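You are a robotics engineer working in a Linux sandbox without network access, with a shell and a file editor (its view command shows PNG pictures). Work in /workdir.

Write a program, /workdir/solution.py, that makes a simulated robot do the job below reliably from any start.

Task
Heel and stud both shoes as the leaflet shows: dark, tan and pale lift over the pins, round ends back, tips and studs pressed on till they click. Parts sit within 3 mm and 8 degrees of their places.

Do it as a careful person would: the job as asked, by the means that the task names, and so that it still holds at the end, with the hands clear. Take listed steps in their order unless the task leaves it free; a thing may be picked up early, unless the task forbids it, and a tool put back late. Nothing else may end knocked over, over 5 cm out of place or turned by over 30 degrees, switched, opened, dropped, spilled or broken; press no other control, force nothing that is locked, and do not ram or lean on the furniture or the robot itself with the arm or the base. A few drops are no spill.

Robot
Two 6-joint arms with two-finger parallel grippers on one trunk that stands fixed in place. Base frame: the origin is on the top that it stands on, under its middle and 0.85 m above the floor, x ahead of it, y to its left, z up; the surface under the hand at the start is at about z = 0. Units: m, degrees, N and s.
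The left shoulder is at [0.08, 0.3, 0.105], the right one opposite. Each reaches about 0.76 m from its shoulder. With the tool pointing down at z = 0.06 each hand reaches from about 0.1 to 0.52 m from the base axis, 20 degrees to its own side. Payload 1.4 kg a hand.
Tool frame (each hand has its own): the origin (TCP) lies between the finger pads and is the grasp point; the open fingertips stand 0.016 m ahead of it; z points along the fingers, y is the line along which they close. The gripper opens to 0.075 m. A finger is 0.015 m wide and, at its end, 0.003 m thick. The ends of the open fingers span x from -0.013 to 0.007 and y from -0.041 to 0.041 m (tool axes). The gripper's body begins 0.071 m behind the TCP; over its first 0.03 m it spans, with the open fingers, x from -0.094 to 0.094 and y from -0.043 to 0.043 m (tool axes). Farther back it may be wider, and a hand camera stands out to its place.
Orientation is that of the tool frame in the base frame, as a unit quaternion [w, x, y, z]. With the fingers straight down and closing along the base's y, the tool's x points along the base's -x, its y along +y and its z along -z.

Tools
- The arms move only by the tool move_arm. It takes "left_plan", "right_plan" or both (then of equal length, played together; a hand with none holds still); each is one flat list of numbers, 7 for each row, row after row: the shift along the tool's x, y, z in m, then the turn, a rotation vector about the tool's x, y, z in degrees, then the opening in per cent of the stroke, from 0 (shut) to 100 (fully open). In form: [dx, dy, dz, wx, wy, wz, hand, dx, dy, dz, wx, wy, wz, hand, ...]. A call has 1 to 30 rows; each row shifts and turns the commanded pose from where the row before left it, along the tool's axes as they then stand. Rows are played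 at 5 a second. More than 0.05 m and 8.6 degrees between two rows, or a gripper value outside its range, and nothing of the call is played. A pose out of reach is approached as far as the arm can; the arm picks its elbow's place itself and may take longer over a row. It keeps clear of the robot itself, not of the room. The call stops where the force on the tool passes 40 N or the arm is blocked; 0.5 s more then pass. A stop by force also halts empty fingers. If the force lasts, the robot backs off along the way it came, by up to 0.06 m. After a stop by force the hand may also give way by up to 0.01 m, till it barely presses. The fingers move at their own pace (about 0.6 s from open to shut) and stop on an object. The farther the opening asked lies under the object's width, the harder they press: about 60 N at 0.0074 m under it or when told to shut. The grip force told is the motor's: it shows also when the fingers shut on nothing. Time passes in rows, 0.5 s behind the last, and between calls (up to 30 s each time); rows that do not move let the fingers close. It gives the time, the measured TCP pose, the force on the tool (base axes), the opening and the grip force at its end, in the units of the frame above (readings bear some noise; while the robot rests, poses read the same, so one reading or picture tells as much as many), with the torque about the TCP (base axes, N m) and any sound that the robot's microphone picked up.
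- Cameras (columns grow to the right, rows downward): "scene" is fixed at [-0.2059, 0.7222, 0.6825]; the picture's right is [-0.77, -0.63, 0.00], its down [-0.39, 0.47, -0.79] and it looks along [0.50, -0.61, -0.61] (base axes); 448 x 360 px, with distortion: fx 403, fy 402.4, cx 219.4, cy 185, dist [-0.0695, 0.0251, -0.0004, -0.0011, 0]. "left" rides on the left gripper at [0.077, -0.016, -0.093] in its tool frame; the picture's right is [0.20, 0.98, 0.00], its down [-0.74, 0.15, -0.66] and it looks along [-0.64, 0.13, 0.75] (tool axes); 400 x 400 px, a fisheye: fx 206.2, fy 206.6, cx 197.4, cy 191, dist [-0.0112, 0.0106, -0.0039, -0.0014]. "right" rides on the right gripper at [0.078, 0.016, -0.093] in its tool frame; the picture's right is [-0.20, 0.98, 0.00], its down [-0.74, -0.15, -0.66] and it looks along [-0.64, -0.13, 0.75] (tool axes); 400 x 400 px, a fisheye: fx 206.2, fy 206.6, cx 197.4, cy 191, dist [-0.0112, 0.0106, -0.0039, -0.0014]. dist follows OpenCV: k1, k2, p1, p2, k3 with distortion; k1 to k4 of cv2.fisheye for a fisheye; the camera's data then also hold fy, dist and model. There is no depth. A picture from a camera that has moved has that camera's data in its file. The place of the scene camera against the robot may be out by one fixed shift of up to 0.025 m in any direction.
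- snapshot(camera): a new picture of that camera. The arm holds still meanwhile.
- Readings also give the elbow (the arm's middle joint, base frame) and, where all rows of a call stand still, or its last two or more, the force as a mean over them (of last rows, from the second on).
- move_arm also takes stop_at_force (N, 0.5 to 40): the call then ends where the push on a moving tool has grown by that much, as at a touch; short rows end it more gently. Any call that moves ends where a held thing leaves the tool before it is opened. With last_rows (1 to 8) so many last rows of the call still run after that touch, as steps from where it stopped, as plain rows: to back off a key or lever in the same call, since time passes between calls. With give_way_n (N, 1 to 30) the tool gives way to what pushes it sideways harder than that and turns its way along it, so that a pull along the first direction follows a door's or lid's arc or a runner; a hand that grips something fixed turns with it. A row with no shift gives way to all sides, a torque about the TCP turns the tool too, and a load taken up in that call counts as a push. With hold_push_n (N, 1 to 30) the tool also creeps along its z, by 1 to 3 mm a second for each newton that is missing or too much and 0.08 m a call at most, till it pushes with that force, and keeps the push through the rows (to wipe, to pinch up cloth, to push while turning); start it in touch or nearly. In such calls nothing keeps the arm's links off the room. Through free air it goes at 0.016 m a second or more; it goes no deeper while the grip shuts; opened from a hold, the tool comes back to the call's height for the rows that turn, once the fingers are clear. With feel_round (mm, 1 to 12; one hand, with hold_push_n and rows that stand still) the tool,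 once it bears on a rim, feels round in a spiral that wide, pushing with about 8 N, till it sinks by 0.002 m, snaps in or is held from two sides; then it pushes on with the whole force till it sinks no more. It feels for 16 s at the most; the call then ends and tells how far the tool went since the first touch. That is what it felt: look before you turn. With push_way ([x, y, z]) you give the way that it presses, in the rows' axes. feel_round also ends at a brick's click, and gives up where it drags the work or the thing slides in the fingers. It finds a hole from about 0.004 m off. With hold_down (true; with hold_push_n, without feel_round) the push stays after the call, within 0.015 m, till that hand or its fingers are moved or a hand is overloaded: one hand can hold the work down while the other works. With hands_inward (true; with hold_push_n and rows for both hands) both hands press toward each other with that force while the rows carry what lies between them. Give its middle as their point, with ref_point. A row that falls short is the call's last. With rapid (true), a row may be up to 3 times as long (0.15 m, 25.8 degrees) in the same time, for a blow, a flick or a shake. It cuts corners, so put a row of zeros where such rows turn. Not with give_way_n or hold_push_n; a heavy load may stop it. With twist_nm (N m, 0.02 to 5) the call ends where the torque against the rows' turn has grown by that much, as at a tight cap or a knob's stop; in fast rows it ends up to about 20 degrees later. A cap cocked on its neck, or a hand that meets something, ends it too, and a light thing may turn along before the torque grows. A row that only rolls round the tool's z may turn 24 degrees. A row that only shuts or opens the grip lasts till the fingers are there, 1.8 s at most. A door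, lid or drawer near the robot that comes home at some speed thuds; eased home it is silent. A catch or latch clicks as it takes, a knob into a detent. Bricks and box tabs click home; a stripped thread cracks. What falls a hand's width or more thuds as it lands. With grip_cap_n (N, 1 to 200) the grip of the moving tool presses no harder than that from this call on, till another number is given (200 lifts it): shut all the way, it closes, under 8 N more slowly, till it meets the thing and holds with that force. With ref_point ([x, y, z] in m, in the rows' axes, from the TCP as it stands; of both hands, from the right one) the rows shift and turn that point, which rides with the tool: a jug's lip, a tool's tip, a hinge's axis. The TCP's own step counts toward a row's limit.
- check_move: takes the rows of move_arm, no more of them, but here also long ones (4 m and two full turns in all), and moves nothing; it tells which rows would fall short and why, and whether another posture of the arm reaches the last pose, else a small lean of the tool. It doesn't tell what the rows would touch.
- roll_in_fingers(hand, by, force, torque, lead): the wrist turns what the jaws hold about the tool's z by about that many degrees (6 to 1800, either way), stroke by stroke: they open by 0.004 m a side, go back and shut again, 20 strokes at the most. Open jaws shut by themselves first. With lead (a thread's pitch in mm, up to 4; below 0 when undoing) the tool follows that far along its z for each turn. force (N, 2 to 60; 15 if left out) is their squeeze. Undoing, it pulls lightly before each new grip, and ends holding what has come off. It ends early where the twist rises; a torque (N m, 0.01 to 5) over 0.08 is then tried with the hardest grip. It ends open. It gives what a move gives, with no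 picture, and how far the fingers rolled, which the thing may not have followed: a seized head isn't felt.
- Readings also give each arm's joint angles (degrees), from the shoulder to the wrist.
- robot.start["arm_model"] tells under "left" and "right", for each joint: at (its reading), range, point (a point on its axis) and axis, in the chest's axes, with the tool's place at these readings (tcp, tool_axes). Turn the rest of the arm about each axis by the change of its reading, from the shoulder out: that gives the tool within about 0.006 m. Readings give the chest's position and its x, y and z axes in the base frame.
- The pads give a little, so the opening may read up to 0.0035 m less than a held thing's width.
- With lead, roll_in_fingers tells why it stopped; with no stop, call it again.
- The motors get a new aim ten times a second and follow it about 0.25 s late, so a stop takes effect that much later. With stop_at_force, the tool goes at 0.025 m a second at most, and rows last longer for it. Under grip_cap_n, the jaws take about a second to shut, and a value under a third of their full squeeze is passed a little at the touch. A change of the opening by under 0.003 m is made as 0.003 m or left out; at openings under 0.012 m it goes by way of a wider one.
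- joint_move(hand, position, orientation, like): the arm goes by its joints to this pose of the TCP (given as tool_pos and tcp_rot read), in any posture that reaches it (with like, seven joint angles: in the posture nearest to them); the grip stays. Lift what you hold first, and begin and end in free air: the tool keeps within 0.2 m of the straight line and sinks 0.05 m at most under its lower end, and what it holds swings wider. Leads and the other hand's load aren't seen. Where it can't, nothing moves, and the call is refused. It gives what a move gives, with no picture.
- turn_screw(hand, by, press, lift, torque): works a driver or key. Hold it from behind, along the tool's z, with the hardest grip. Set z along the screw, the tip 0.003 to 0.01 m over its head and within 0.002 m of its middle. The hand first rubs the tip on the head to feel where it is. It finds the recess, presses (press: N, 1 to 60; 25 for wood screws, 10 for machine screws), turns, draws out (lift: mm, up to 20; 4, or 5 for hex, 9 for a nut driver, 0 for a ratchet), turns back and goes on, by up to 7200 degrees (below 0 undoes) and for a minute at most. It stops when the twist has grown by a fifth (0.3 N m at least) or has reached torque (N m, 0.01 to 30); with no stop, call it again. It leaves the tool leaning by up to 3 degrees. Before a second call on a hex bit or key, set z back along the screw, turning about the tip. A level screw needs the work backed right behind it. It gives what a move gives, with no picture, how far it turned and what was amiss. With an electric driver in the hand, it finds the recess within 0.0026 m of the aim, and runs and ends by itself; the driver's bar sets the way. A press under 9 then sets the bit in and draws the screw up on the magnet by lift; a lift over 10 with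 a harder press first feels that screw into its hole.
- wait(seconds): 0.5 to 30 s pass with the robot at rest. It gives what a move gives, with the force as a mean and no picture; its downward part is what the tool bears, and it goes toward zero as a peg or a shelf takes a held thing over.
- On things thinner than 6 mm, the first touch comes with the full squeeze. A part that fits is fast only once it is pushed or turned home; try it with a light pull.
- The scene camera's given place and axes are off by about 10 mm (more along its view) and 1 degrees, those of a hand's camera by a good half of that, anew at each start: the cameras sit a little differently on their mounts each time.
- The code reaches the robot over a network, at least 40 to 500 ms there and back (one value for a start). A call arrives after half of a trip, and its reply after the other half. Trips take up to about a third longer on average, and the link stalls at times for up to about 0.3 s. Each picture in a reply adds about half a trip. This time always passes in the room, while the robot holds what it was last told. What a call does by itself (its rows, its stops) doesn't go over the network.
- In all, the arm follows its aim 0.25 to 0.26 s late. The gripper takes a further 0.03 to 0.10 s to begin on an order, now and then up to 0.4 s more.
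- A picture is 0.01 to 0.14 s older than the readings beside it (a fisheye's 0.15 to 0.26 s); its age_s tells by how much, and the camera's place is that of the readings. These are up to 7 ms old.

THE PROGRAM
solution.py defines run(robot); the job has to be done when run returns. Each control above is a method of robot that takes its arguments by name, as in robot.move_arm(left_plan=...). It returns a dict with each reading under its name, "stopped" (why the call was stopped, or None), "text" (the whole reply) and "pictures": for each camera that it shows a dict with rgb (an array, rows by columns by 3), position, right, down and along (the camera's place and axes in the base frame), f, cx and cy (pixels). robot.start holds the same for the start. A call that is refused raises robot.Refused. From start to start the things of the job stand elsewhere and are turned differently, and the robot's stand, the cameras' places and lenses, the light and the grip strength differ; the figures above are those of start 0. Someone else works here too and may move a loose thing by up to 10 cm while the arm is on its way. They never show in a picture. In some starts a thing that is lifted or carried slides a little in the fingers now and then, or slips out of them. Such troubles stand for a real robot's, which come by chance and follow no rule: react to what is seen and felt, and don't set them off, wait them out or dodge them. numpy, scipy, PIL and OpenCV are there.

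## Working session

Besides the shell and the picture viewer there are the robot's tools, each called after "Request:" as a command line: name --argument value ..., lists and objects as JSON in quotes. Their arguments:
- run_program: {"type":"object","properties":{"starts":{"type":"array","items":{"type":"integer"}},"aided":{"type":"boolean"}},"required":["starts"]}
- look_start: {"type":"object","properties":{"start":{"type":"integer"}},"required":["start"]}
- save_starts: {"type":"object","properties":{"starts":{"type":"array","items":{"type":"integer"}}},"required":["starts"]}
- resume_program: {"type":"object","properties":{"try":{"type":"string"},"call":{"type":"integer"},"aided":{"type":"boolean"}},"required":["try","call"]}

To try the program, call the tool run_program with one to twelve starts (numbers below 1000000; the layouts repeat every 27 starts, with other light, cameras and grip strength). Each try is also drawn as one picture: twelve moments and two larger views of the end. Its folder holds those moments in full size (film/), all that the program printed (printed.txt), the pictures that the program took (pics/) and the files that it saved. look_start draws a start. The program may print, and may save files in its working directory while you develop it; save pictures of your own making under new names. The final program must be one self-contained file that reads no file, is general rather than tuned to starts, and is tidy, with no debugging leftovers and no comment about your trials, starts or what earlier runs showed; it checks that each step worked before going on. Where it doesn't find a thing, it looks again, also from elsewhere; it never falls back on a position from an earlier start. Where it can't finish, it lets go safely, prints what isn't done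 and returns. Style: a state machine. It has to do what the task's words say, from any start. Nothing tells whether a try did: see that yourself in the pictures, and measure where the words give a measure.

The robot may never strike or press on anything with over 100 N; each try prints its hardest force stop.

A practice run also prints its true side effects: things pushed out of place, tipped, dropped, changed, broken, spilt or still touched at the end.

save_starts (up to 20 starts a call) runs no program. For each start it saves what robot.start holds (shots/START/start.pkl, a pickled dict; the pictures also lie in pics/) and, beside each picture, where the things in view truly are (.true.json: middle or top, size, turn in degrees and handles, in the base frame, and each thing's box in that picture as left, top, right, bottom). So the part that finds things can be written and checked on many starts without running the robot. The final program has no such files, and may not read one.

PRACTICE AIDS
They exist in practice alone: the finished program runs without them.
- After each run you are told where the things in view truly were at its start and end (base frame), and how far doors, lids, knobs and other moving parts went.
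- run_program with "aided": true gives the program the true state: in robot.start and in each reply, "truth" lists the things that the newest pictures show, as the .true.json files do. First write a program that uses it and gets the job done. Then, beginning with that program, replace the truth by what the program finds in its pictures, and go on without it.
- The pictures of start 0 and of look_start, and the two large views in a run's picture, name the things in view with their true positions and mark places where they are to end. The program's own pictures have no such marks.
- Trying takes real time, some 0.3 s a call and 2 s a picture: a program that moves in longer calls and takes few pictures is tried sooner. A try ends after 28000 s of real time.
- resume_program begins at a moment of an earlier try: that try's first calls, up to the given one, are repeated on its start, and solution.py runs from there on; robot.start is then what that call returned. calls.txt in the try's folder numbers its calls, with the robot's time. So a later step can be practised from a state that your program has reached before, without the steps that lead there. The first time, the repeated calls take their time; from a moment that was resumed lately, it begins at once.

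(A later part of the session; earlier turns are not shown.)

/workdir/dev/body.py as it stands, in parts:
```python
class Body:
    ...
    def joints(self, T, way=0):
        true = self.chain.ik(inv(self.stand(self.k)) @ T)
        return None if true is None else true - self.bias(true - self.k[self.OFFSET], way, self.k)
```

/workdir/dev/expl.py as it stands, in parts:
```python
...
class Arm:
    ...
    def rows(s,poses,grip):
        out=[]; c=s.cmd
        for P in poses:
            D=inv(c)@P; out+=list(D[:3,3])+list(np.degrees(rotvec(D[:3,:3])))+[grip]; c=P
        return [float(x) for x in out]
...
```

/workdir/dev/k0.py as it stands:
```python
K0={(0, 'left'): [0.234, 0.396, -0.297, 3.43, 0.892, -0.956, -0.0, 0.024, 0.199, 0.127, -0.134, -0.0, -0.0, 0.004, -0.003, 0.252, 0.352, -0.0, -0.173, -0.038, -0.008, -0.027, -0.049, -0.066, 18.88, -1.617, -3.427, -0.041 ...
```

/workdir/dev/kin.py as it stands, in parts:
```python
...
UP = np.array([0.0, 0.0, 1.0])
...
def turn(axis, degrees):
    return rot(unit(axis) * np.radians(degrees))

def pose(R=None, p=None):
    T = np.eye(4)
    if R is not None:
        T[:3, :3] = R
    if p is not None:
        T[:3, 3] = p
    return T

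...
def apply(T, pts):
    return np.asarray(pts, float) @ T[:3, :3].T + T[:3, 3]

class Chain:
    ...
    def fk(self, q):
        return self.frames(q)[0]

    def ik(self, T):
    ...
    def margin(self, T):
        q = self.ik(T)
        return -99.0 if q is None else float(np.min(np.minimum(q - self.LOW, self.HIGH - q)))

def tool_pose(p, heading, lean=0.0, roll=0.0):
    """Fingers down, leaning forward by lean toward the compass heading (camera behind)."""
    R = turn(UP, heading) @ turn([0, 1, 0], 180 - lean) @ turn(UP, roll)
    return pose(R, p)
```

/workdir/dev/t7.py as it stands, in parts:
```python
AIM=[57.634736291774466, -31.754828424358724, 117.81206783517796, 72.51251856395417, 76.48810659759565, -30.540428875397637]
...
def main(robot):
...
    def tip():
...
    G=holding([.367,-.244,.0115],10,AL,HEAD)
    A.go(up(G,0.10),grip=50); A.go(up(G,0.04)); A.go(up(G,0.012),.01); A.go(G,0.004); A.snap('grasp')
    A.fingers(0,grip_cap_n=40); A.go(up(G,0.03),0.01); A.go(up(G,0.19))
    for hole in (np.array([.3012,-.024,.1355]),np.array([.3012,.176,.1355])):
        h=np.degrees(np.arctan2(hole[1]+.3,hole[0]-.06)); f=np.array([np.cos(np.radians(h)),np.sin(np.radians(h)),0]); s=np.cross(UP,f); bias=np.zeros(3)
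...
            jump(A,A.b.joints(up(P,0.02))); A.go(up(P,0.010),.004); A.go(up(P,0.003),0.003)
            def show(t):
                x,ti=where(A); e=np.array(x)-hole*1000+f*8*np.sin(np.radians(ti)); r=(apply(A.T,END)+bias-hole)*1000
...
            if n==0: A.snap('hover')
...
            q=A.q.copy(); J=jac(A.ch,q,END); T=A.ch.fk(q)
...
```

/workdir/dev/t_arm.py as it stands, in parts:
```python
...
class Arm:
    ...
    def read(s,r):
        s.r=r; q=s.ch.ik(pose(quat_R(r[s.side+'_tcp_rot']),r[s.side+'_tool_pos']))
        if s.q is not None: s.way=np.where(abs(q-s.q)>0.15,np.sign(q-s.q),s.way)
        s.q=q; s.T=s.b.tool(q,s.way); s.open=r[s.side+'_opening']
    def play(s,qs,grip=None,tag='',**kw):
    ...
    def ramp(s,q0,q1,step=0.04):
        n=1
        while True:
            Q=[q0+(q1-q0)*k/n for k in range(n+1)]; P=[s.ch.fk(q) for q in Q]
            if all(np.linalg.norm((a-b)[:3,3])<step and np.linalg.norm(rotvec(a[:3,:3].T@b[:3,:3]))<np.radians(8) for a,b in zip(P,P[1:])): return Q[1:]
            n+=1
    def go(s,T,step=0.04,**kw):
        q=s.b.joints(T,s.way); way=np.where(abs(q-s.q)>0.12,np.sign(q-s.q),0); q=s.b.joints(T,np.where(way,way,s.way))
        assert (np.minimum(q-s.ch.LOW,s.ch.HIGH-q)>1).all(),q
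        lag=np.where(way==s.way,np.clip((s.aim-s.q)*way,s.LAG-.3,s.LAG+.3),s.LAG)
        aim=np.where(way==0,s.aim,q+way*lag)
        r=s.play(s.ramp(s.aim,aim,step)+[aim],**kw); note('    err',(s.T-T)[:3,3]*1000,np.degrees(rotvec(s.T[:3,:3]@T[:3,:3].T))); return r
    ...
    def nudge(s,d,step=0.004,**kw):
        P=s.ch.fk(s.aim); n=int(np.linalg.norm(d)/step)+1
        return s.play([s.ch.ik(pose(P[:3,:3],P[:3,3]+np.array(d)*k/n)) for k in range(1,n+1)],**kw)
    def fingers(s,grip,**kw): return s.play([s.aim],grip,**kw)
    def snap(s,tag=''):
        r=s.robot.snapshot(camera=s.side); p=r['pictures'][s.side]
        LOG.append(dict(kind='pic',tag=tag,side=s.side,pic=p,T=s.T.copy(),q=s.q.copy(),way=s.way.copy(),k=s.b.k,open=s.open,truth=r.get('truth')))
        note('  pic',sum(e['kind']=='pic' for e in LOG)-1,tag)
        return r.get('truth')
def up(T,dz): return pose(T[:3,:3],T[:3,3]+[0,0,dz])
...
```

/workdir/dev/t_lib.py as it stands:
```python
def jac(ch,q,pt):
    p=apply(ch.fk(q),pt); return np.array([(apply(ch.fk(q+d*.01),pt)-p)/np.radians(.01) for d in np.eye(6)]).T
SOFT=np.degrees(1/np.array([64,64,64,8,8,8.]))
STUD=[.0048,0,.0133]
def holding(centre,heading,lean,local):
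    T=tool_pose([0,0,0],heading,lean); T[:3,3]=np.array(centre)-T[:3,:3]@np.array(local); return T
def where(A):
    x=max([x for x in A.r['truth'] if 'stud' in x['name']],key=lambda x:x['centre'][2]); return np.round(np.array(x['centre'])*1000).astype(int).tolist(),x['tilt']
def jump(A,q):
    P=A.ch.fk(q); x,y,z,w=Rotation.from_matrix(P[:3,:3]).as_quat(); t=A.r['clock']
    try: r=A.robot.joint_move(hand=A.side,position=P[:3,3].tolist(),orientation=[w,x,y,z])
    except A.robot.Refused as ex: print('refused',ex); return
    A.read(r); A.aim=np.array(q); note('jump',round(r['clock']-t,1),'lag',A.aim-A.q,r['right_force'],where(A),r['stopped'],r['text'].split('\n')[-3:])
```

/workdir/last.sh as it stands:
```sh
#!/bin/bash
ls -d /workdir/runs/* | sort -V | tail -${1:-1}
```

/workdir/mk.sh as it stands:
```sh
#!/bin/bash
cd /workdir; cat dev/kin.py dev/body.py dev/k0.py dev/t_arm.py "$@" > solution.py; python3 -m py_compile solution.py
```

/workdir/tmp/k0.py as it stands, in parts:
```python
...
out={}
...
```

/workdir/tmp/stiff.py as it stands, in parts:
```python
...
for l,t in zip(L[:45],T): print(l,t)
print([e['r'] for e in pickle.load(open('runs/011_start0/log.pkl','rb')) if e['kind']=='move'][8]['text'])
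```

```bash
cd /workdir
python3 - <<'EOF'
exec(open('dev/kin.py').read())
ch=Chain('right')
for hole in ((.352,.176),(.31,.179),(.302,.176),(.352,.12),(.302,-.024),(.253,-.088)):
    h=np.degrees(np.arctan2(hole[1]+.3,hole[0]-.06)); out=[]
    for z in (.153,.175):
        out.append(next((l for l in range(0,70) if ch.margin(tool_pose([*hole,z],h,l))>4),None))
    print(hole,out,np.round(ch.ik(tool_pose([*hole,.16],h,50))))
import pickle,glob,json,collections
C=collections.Counter()
for st in range(27):
    seen={}
    for f in glob.glob(f'shots/{st}/pics/*.true.json'):
        for x in json.load(open(f))['things']:
            if 'stud' in x['name']: seen[tuple(x['centre'])]=x['tilt']
    C.update(seen.values())
print(sorted(C.items()))
L=pickle.load(open('runs/011_start0/log.pkl','rb'))
e=[e for e in L if e['kind']=='move' and e['r']['clock']==154.9][0]
open('dev/t7.py','w').write('AIM='+repr(e['aim'].tolist())+'''
def wobble(A,pt,N,r,turns,q=None):
    q=A.q.copy() if q is None else q; J=jac(A.ch,q,pt); n=6*turns
    A.play([q+SOFT*(J.T@[r*min(1,(i+1)/6)*np.cos(i*np.pi/3),r*min(1,(i+1)/6)*np.sin(i*np.pi/3),-N]) for i in range(n)]+[q+SOFT*(J.T@[0,0,-N])])
def main(robot):
    L=Arm(robot,'left',K0[0,'left']); L.aim=np.array(AIM); L.grip=0; L.way=np.sign(L.aim-L.q)
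    LIFT=np.array([.0015,0,.0136]); heel=np.array([.148,.158,.1445]); bias=np.zeros(3)
    def tip():
        x=max([x for x in L.r['truth'] if 'tip' in x['name']],key=lambda x:x['centre'][2]); return np.round(np.array(x['centre'])*1000),x['yaw'],x['tilt']
    bias=(tip()[0]/1000-apply(L.T,LIFT))*[1,1,0]
    for off in ((2,0),(-2,0),(0,2),(0,-2),(0,0),(3,0)):
        P=holding(heel+[off[0]/1000,off[1]/1000,0]-bias,-90,20,LIFT)
        L.go(up(L.T,0.008),0.004); jump(L,L.b.joints(up(P,0.02))); L.go(up(P,0.010),.004); L.go(up(P,0.003),0.003); a=tip()
        L.nudge([0,0,-0.009],0.002); b=tip(); wobble(L,LIFT,3,3,2); print(off,a,b,tip(),L.r.get('heard')); L.play(L.ramp(L.aim,L.q,0.02))
    if tip()[0][2]>143:
        P=holding(heel-bias,-90,20,LIFT); L.go(up(L.T,0.008),0.004); L.go(up(P,0.010),.004); L.go(up(P,0.003),0.003); L.nudge([0,0,-0.009],0.002); wobble(L,LIFT,3,3,2)
    q=L.q.copy(); J=jac(L.ch,q,LIFT)
    for F in (6,12,18,24,0):
        aim=q+SOFT*(J.T@[0,0,-F]); L.play(L.ramp(L.aim,aim,0.015)+[aim]); print(F,tip(),L.r['left_force'],L.r.get('heard'))
    L.fingers(80); print('open',tip(),L.r.get('heard')); L.go(up(L.T,0.04),0.01); L.snap('tip'); L.go(tool_pose([.25,.3,.2],0,25,60))
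    A=Arm(robot,'right',K0[0,'right']); AL=35
    HEAD=np.array([.004,0,.0135]); END=HEAD+0.0115*np.array([np.sin(np.radians(AL)),0,np.cos(np.radians(AL))])
    G=holding([.367,-.244,.0115],10,AL,HEAD)
    A.go(up(G,0.10),grip=50); A.go(up(G,0.04)); A.go(up(G,0.012),.01); A.go(G,0.004); A.snap('grasp')
    A.fingers(0,grip_cap_n=40); A.go(up(G,0.03),0.01); A.go(up(G,0.19))
    for hole in (np.array([.3012,-.024,.1355]),np.array([.3012,.176,.1355])):
        h=np.degrees(np.arctan2(hole[1]+.3,hole[0]-.06)); f=np.array([np.cos(np.radians(h)),np.sin(np.radians(h)),0]); s=np.cross(UP,f); bias=np.zeros(3)
        A.go(up(holding(hole,h,50,END),0.035))
        for n,side in enumerate((0,1.5,-1.5,0,1.5,-1.5)):
            P=holding(hole+f*0.005+s*side/1000-bias,h,50,END)
            jump(A,A.b.joints(up(P,0.02))); A.go(up(P,0.010),.004); A.go(up(P,0.003),0.003)
            def show(t):
                x,ti=where(A); e=np.array(x)-hole*1000+f*8*np.sin(np.radians(ti)); r=(apply(A.T,END)+bias-hole)*1000
                print('   ',t,'f %.1f s %.1f z %d tilt %d | read %.1f %.1f %.1f'%(e@f,e@s,x[2],ti,r@f,r@s,r[2])); return (e-r)*[1,1,0]/1000
            print(hole[1],side); e=show('hover'); bias=bias+e/(n+1)
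            if n==0: A.snap('hover')
            A.nudge([0,0,-(apply(A.T,END)[2]-hole[2])-0.005],0.002); show('land')
            q=A.q.copy(); J=jac(A.ch,q,END); T=A.ch.fk(q)
            def at(back,F): return A.ch.ik(pose(T[:3,:3],T[:3,3]-f*back))+SOFT*(J.T@F)
            A.play([at(i*0.001,-3.5*UP-f*2*min(1,i/4)+s*1.5*[1,0,-1,0][i%4]) for i in range(13)]); show('drag')
            T=A.ch.fk(A.q); c=apply(T,END); rows=[]
            for i in range(14):
                R=turn(s,13*min(1,max(0,i-2)/10)); q=A.ch.ik(pose(R@T[:3,:3],c+R@(T[:3,3]-c))); w=2.0*(i<13)
                rows.append(q+SOFT*(jac(A.ch,q,END).T@(-6*UP+w*(f*np.cos(i*np.pi/3)+s*np.sin(i*np.pi/3)))))
            A.play(rows); show('upright')
            if n==0: A.snap('upright')
            A.play(A.ramp(A.aim,A.q,0.02)); A.go(up(A.T,0.015),0.004)
''')
EOF
./mk.sh dev/t_lib.py dev/t7.py
```

```text
(0.352, 0.176) [35, 38] [58. 30. 71. 29. 90. -0.]
(0.31, 0.179) [31, 34] [62. 25. 78. 27. 90. -0.]
(0.302, 0.176) [30, 33] [63. 24. 80. 27. 90. -0.]
(0.352, 0.12) [25, 28] [55. 19. 87. 25. 90.  0.]
(0.302, -0.024) [6, 10] [ 49. -13. 120.  23.  90.  -0.]
(0.253, -0.088) [0, 5] [ 48. -32. 131.  31.  90.  -0.]
[(0, 143), (41, 8), (90, 12), (152, 1), (161, 1), (180, 19)]
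```

Request:
resume_program --try "runs/011_start0" --call 113 --aided true

```text
start 0: the program ran to its end; ended at 448 s after 161 calls; force stops 0; side effects: hl stud11 is still touched; picture: runs/017_start0/film.png
truly, at the start (base frame, m): shoe jack middle [0.235, 0.058, 0.07], turned -90.0 degrees; dark heel lift middle [0.171, 0.415, 0.01], turned -176.0 degrees; tan heel lift middle [0.268, 0.351, 0.013], turned -106.0 degrees; pale heel lift middle [0.395, 0.363, 0.013], turned -90.0 degrees; dark heel lift middle [0.309, 0.268, 0.013], turned -90.0 degrees; tan heel lift middle [0.394, 0.268, 0.013], turned -90.0 degrees; pale heel lift middle [0.228, 0.268, 0.013], turned -90.0 degrees; rubber heel tip middle [0.274, 0.442, 0.013], turned 44.0 degrees; sole stud middle [0.249, -0.22, 0.016], turned -133.0 degrees; sole stud middle [0.148, -0.218, 0.008], turned 173.0 degrees; sole stud middle [0.371, -0.157, 0.008], turned -109.0 degrees; rubber heel tip middle [0.357, 0.458, 0.013], turned -90.0 degrees; sole stud middle [0.364, -0.321, 0.008], turned 48.0 degrees; sole stud middle [0.367, -0.244, 0.008], turned -81.0 degrees; sole stud middle [0.245, -0.403, 0.008], turned -95.0 degrees; sole stud middle [0.331, -0.163, 0.016], turned 159.0 degrees
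truly, at the end (base frame, m): shoe jack middle [0.235, 0.058, 0.07], turned -90.0 degrees; dark heel lift middle [0.171, 0.415, 0.01], turned -176.0 degrees; tan heel lift middle [0.268, 0.351, 0.013], turned -106.0 degrees; pale heel lift middle [0.395, 0.363, 0.013], turned -90.0 degrees; dark heel lift middle [0.147, 0.158, 0.11], turned -91.0 degrees; tan heel lift middle [0.148, 0.158, 0.12], turned -90.0 degrees; pale heel lift middle [0.149, 0.158, 0.13], turned -90.0 degrees; rubber heel tip middle [0.149, 0.158, 0.14], turned -90.0 degrees; rubber heel tip middle [0.357, 0.458, 0.013], turned -90.0 degrees; sole stud middle [0.303, 0.173, 0.161], turned -35.0 degrees; sole stud middle [0.245, -0.403, 0.008], turned -95.0 degrees; heel board middle [0.31, 0.363, 0.004], turned -90.0 degrees; shoe leaflet middle [0.55, 0.258, 0.133], turned -90.0 degrees; ball of yarn middle [0.23, 0.58, 0.03], turned 90.0 degrees; parcel scale middle [0.6, -0.04, 0.009], turned -90.0 degrees; work table second drawer middle [0.025, 0.145, -0.146], slid to 0.0 (shut 0.0, open 0.296)
truly, parts that move: parcel scale tare button slides from 0 (shut) to 2 (open) mm: -0 at the start, -0 to -0 on the way, -0 at the end; work table second drawer slides from 0 (shut) to 296 (open) mm: 0 at the start, 0 to 0 on the way, 0 at the end
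drag f 0.2 s 0.3 z 141 tilt 23 | read -2.3 0.8 -6.5
    upright f 0.6 s 0.2 z 139 tilt 5 | read -1.1 -0.6 -8.1
-0.024 -1.5
    hover f 4.2 s -3.5 z 149 tilt 18 | read 4.1 -3.9 2.5
    land f 3.5 s -4.2 z 143 tilt 18 | read 4.1 -4.0 -3.7
    drag f -7.1 s -2.8 z 143 tilt 18 | read -7.9 -3.2 -5.1
    upright f -7.4 s -2.9 z 143 tilt 5 | read -8.3 -4.1 -5.0
-0.024 0
    hover f 4.5 s 0.7 z 151 tilt 18 | read 4.6 0.2 4.3
    land f 4.5 s 0.7 z 143 tilt 18 | read 5.1 0.1 -3.5
    drag f -0.3 s 0.3 z 141 tilt 19 | read -1.2 0.8 -7.3
    upright f 0.3 s 0.2 z 140 tilt 3 | read -0.8 -0.8 -8.2
-0.024 1.5
    hover f 3.6 s 1.5 z 150 tilt 16 | read 4.6 0.8 3.3
    land f 5.0 s 1.4 z 143 tilt 16 | read 5.4 0.8 -3.6
    drag f -0.5 s 0.3 z 140 tilt 18 | read -1.2 0.3 -8.0
    upright f 0.3 s 0.2 z 140 tilt 3 | read -1.2 -1.1 -8.5
-0.024 -1.5
    hover f 5.2 s -3.6 z 149 tilt 15 | read 6.2 -3.6 2.7
    land f 6.0 s -4.4 z 143 tilt 16 | read 6.3 -3.9 -3.6
    drag f -0.8 s -1.1 z 143 tilt 16 | read -1.7 -1.7 -5.8
    upright f 0.3 s 0.2 z 140 tilt 3 | read -1.4 -1.4 -7.9
0.176 0
    hover f 6.0 s 1.1 z 146 tilt 15 | read 4.6 -0.4 0.6
    land f 6.0 s 1.1 z 143 tilt 15 | read 6.9 0.7 -3.1
    drag f -0.1 s 0.2 z 141 tilt 16 | read -1.4 1.6 -7.4
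    upright f 0.2 s 0.2 z 140 tilt 2 | read -1.5 -0.1 -8.0
0.176 1.5
    hover f 2.7 s 2.9 z 147 tilt 14 | read 3.7 0.3 0.1
    land f 3.6 s 3.3 z 143 tilt 14 | read 3.8 1.6 -2.6
    drag f -0.1 s 0.2 z 141 tilt 16 | read -1.9 3.7 -7.7
    upright f 0.2 s 0.2 z 140 tilt 2 | read -1.9 2.0 -8.1
0.176 -1.5
    hover f 5.1 s -3.8 z 151 tilt 15 | read 5.4 -2.6 4.1
    land f 5.6 s -4.7 z 143 tilt 15 | read 5.6 -3.4 -3.4
    drag f -1.4 s -3.9 z 143 tilt 16 | read -3.3 -2.4 -5.0
    upright f -1.9 s -4.3 z 143 tilt 3 | read -4.0 -3.4 -5.3
0.176 0
    hover f 5.1 s 0.6 z 150 tilt 15 | read 4.6 1.3 3.7
    land f 6.5 s 0.2 z 144 tilt 15 | read 5.8 0.9 -2.6
    drag f 0.0 s 0.2 z 140 tilt 17 | read -1.5 2.6 -8.4
    upright f 0.5 s 0.2 z 140 tilt 4 | read -2.1 0.9 -8.0
0.176 1.5
    hover f 5.2 s 0.6 z 148 tilt 16 | read 4.7 1.6 2.1
    land f 5.2 s 0.6 z 143 tilt 16 | read 5.3 2.0 -3.5
    drag f 0.1 s 0.2 z 140 tilt 18 | read -1.8 2.3 -8.0
    upright f -0.3 s -0.3 z 140 tilt 5 | read -2.7 1.1 -8.2
0.176 -1.5
    hover f 4.9 s -2.9 z 151 tilt 17 | read 4.7 -2.5 3.9
    land f 5.4 s -3.8 z 143 tilt 17 | read 4.9 -2.8 -3.8
    drag f -0.1 s -3.4 z 143 tilt 19 | read -2.1 -1.8 -5.3
    upright f 0.3 s -3.4 z 143 tilt 6 | read -2.6 -1.8 -5.3
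```

```bash
cd /workdir; head -45 $(./last.sh)/printed.txt
```

```text
(2, 0) (array([149., 158., 148.]), -89.0, 1) (array([149., 158., 141.]), -89.0, 0) (array([149., 158., 141.]), -90.0, 0) None
(-2, 0) (array([145., 158., 147.]), -89.0, 0) (array([145., 158., 144.]), -89.0, 1) (array([149., 158., 141.]), -89.0, 1) None
(0, 2) (array([148., 160., 147.]), -90.0, 1) (array([147., 160., 144.]), -90.0, 1) (array([149., 159., 143.]), -89.0, 1) None
(0, -2) (array([148., 156., 147.]), -90.0, 1) (array([149., 158., 141.]), -90.0, 0) (array([149., 158., 141.]), -90.0, 1) None
(0, 0) (array([148., 158., 148.]), -90.0, 1) (array([149., 158., 141.]), -90.0, 0) (array([149., 158., 141.]), -90.0, 0) None
(3, 0) (array([152., 158., 148.]), -90.0, 1) (array([151., 159., 144.]), -90.0, 0) (array([149., 158., 142.]), -90.0, 1) None
6 (array([149., 158., 141.]), -90.0, 1) [1.3, 0.6, 5.0] None
12 (array([149., 158., 141.]), -90.0, 1) [-1.3, -2.2, 10.8] None
18 (array([149., 158., 140.]), -90.0, 1) [-1.4, -2.3, 17.1] snap
24 (array([149., 158., 140.]), -90.0, 0) [-1.2, -3.4, 22.6] None
0 (array([149., 158., 140.]), -90.0, 0) [-1.1, -1.5, -3.6] None
open (array([149., 158., 140.]), -90.0, 0) None
-0.024 0
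    hover f 6.5 s 1.3 z 147 tilt 17 | read 4.8 0.7 2.2
    land f 7.9 s 1.2 z 143 tilt 17 | read 8.1 1.0 -1.9
    drag f 0.6 s 0.3 z 141 tilt 26 | read -2.1 0.3 -7.4
    upright f 1.1 s 0.2 z 139 tilt 9 | read -1.4 -0.8 -8.4
-0.024 1.5
    hover f 3.7 s 2.2 z 149 tilt 22 | read 3.4 1.3 2.2
    land f 4.5 s 2.9 z 143 tilt 22 | read 4.1 1.9 -2.9
    drag f 0.2 s 0.3 z 141 tilt 23 | read -2.3 0.8 -6.5
    upright f 0.6 s 0.2 z 139 tilt 5 | read -1.1 -0.6 -8.1
-0.024 -1.5
    hover f 4.2 s -3.5 z 149 tilt 18 | read 4.1 -3.9 2.5
    land f 3.5 s -4.2 z 143 tilt 18 | read 4.1 -4.0 -3.7
    drag f -7.1 s -2.8 z 143 tilt 18 | read -7.9 -3.2 -5.1
    upright f -7.4 s -2.9 z 143 tilt 5 | read -8.3 -4.1 -5.0
-0.024 0
    hover f 4.5 s 0.7 z 151 tilt 18 | read 4.6 0.2 4.3
    land f 4.5 s 0.7 z 143 tilt 18 | read 5.1 0.1 -3.5
    drag f -0.3 s 0.3 z 141 tilt 19 | read -1.2 0.8 -7.3
    upright f 0.3 s 0.2 z 140 tilt 3 | read -0.8 -0.8 -8.2
-0.024 1.5
    hover f 3.6 s 1.5 z 150 tilt 16 | read 4.6 0.8 3.3
    land f 5.0 s 1.4 z 143 tilt 16 | read 5.4 0.8 -3.6
    drag f -0.5 s 0.3 z 140 tilt 18 | read -1.2 0.3 -8.0
    upright f 0.3 s 0.2 z 140 tilt 3 | read -1.2 -1.1 -8.5
-0.024 -1.5
    hover f 5.2 s -3.6 z 149 tilt 15 | read 6.2 -3.6 2.7
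    land f 6.0 s -4.4 z 143 tilt 16 | read 6.3 -3.9 -3.6
    drag f -0.8 s -1.1 z 143 tilt 16 | read -1.7 -1.7 -5.8
    upright f 0.3 s 0.2 z 140 tilt 3 | read -1.4 -1.4 -7.9
0.176 0
    hover f 6.0 s 1.1 z 146 tilt 15 | read 4.6 -0.4 0.6
    land f 6.0 s 1.1 z 143 tilt 15 | read 6.9 0.7 -3.1
```

```bash
cd /workdir
python3 - <<'EOF'
import pickle,glob,json,collections,numpy as np
D=collections.defaultdict(list)
for st in range(27):
    seen={}
    for f in glob.glob(f'shots/{st}/pics/*.true.json'):
        for x in json.load(open(f))['things']:
            if not any(k in x['name'] for k in('stud','lift','tip')) or 'rack' in x['name']: seen[x['name']]=x
    for n,x in seen.items(): D[n].append((st,x))
for n,l in D.items():
    c=np.array([x['centre'] for _,x in l]); print(n,len(l),c.min(0),c.max(0),l[0][1]['size'],set(x['yaw'] for _,x in l))
EOF
python3 - <<'EOF'
import cv2,numpy as np
ims=[cv2.imread(f'/workdir/shots/{s}/pics/000_right.png')[:260] for s in range(1,21)]
for s,im in enumerate(ims): cv2.putText(im,str(s+1),(3,14),0,0.5,(0,255,255),1)
cv2.imwrite('/workdir/tmp/a.png',np.vstack([np.hstack(ims[i:i+4]) for i in range(0,20,4)]))
EOF
```

```text
shoe jack 27 [0.228 0.033 0.07 ] [0.285 0.058 0.07 ] [0.281, 0.235, 0.14] {-92.0, -91.0, -90.0, -89.0, -88.0, -87.0}
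shoe leaflet 2 [0.55  0.258 0.133] [0.55  0.258 0.133] [0.4, 0.193, 0.265] {-90.0}Traceback (most recent call last):
  File "<stdin>", line 10, in <module>
KeyError: 'size'
```

View /workdir/tmp/a.png

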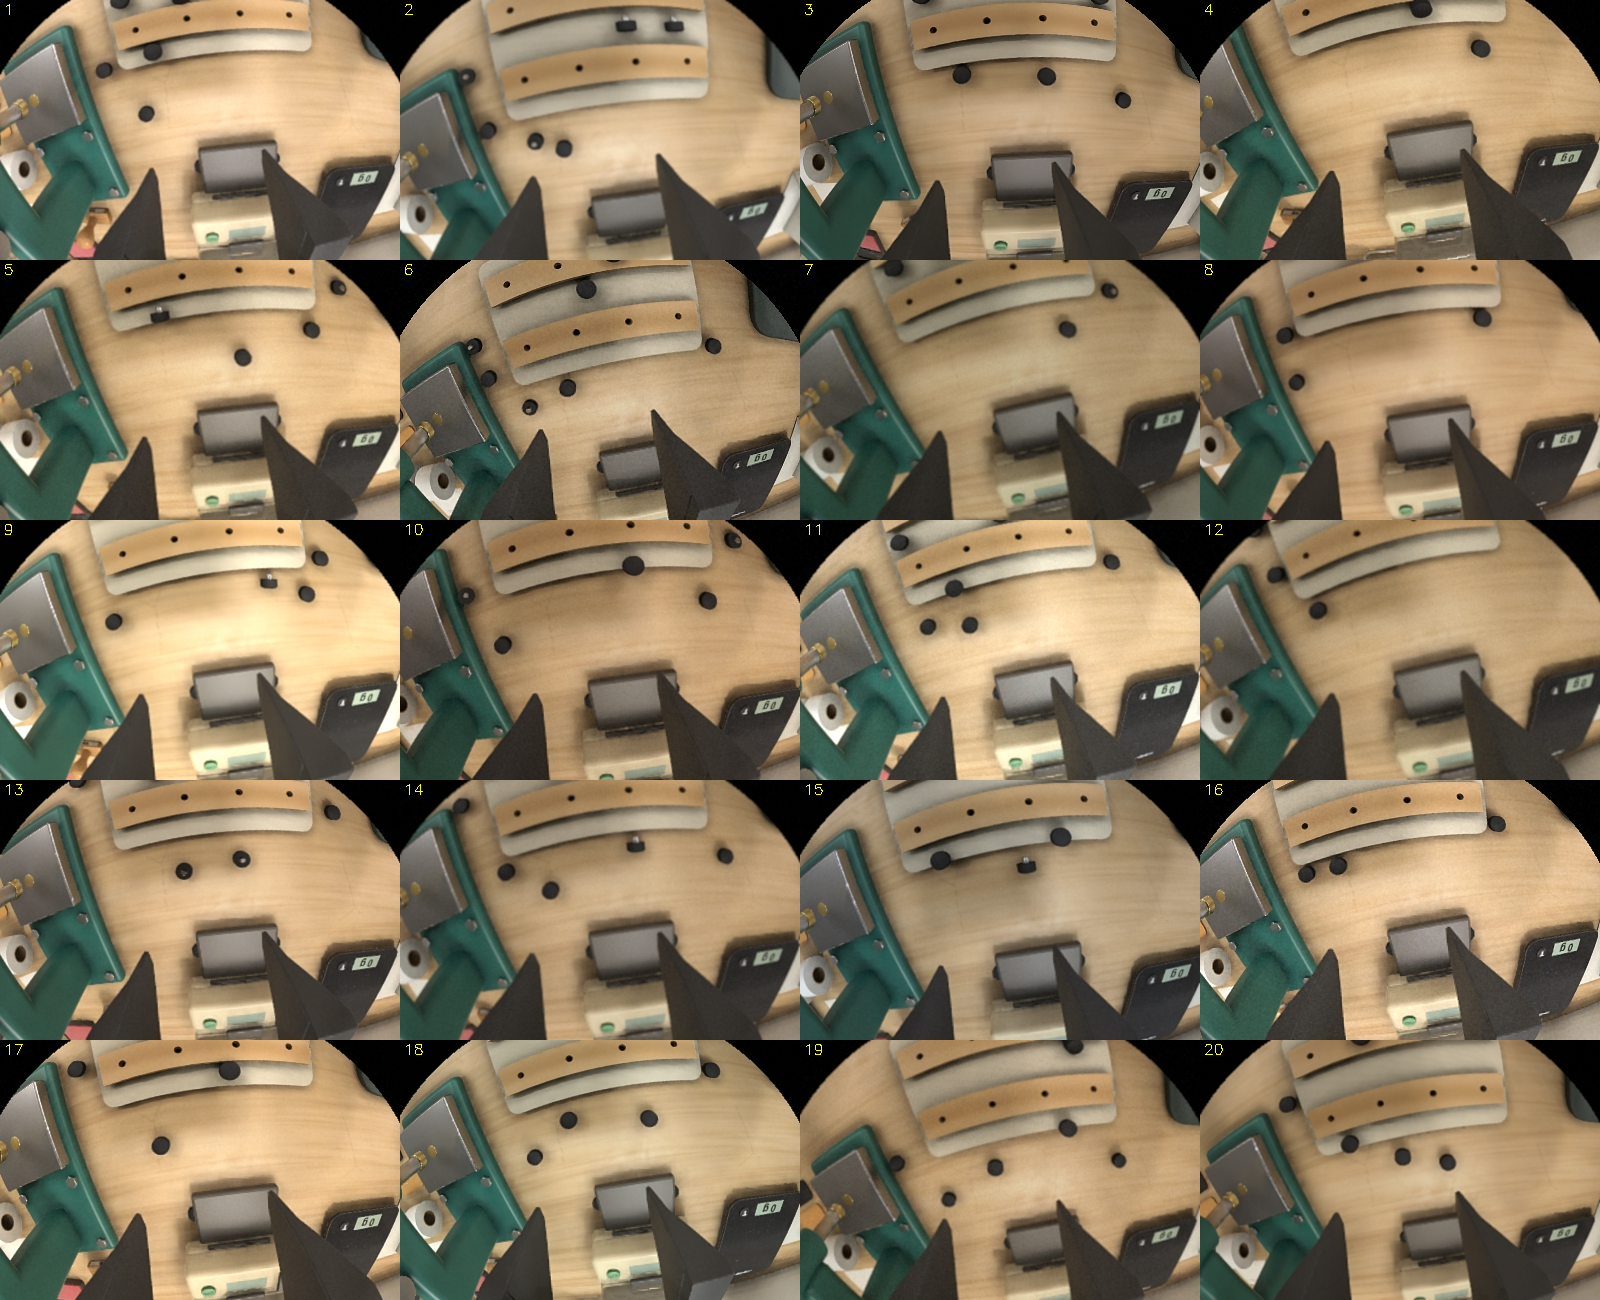

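```bash
cd /workdir && ls && wc -l dev/*.py tmp/*.py && ls runs 2>/dev/null | head -50
```

```text
__pycache__
dev
last.sh
mk.sh
pics
runs
sheet.py
shots
solution.py
start0
summ.py
tmp
up.py
   37 dev/body.py
   71 dev/cam.py
   21 dev/e1.py
   40 dev/e2.py
   15 dev/e3.py
   17 dev/e4.py
   61 dev/expl.py
    1 dev/k0.py
   84 dev/kin.py
   45 dev/t1.py
   26 dev/t2.py
   14 dev/t3.py
   18 dev/t4.py
   18 dev/t5.py
   24 dev/t6.py
   47 dev/t7.py
   57 dev/t_arm.py
   13 dev/t_lib.py
   54 tmp/ba2.py
   44 tmp/ba3.py
   28 tmp/ba4.py
   24 tmp/common.py
   59 tmp/fing.py
   29 tmp/k0.py
   18 tmp/ortho.py
   25 tmp/stiff.py
   22 tmp/t.py
   12 tmp/t2.py
   16 tmp/t4.py
  940 total
002_start1
004_start0
005_start0
006_start0
006_start13
007_start13
008_start13
009_start0
010_start0
011_start0
012_start0
013_start0
014_start0
015_start0
016_start0
017_start0
```

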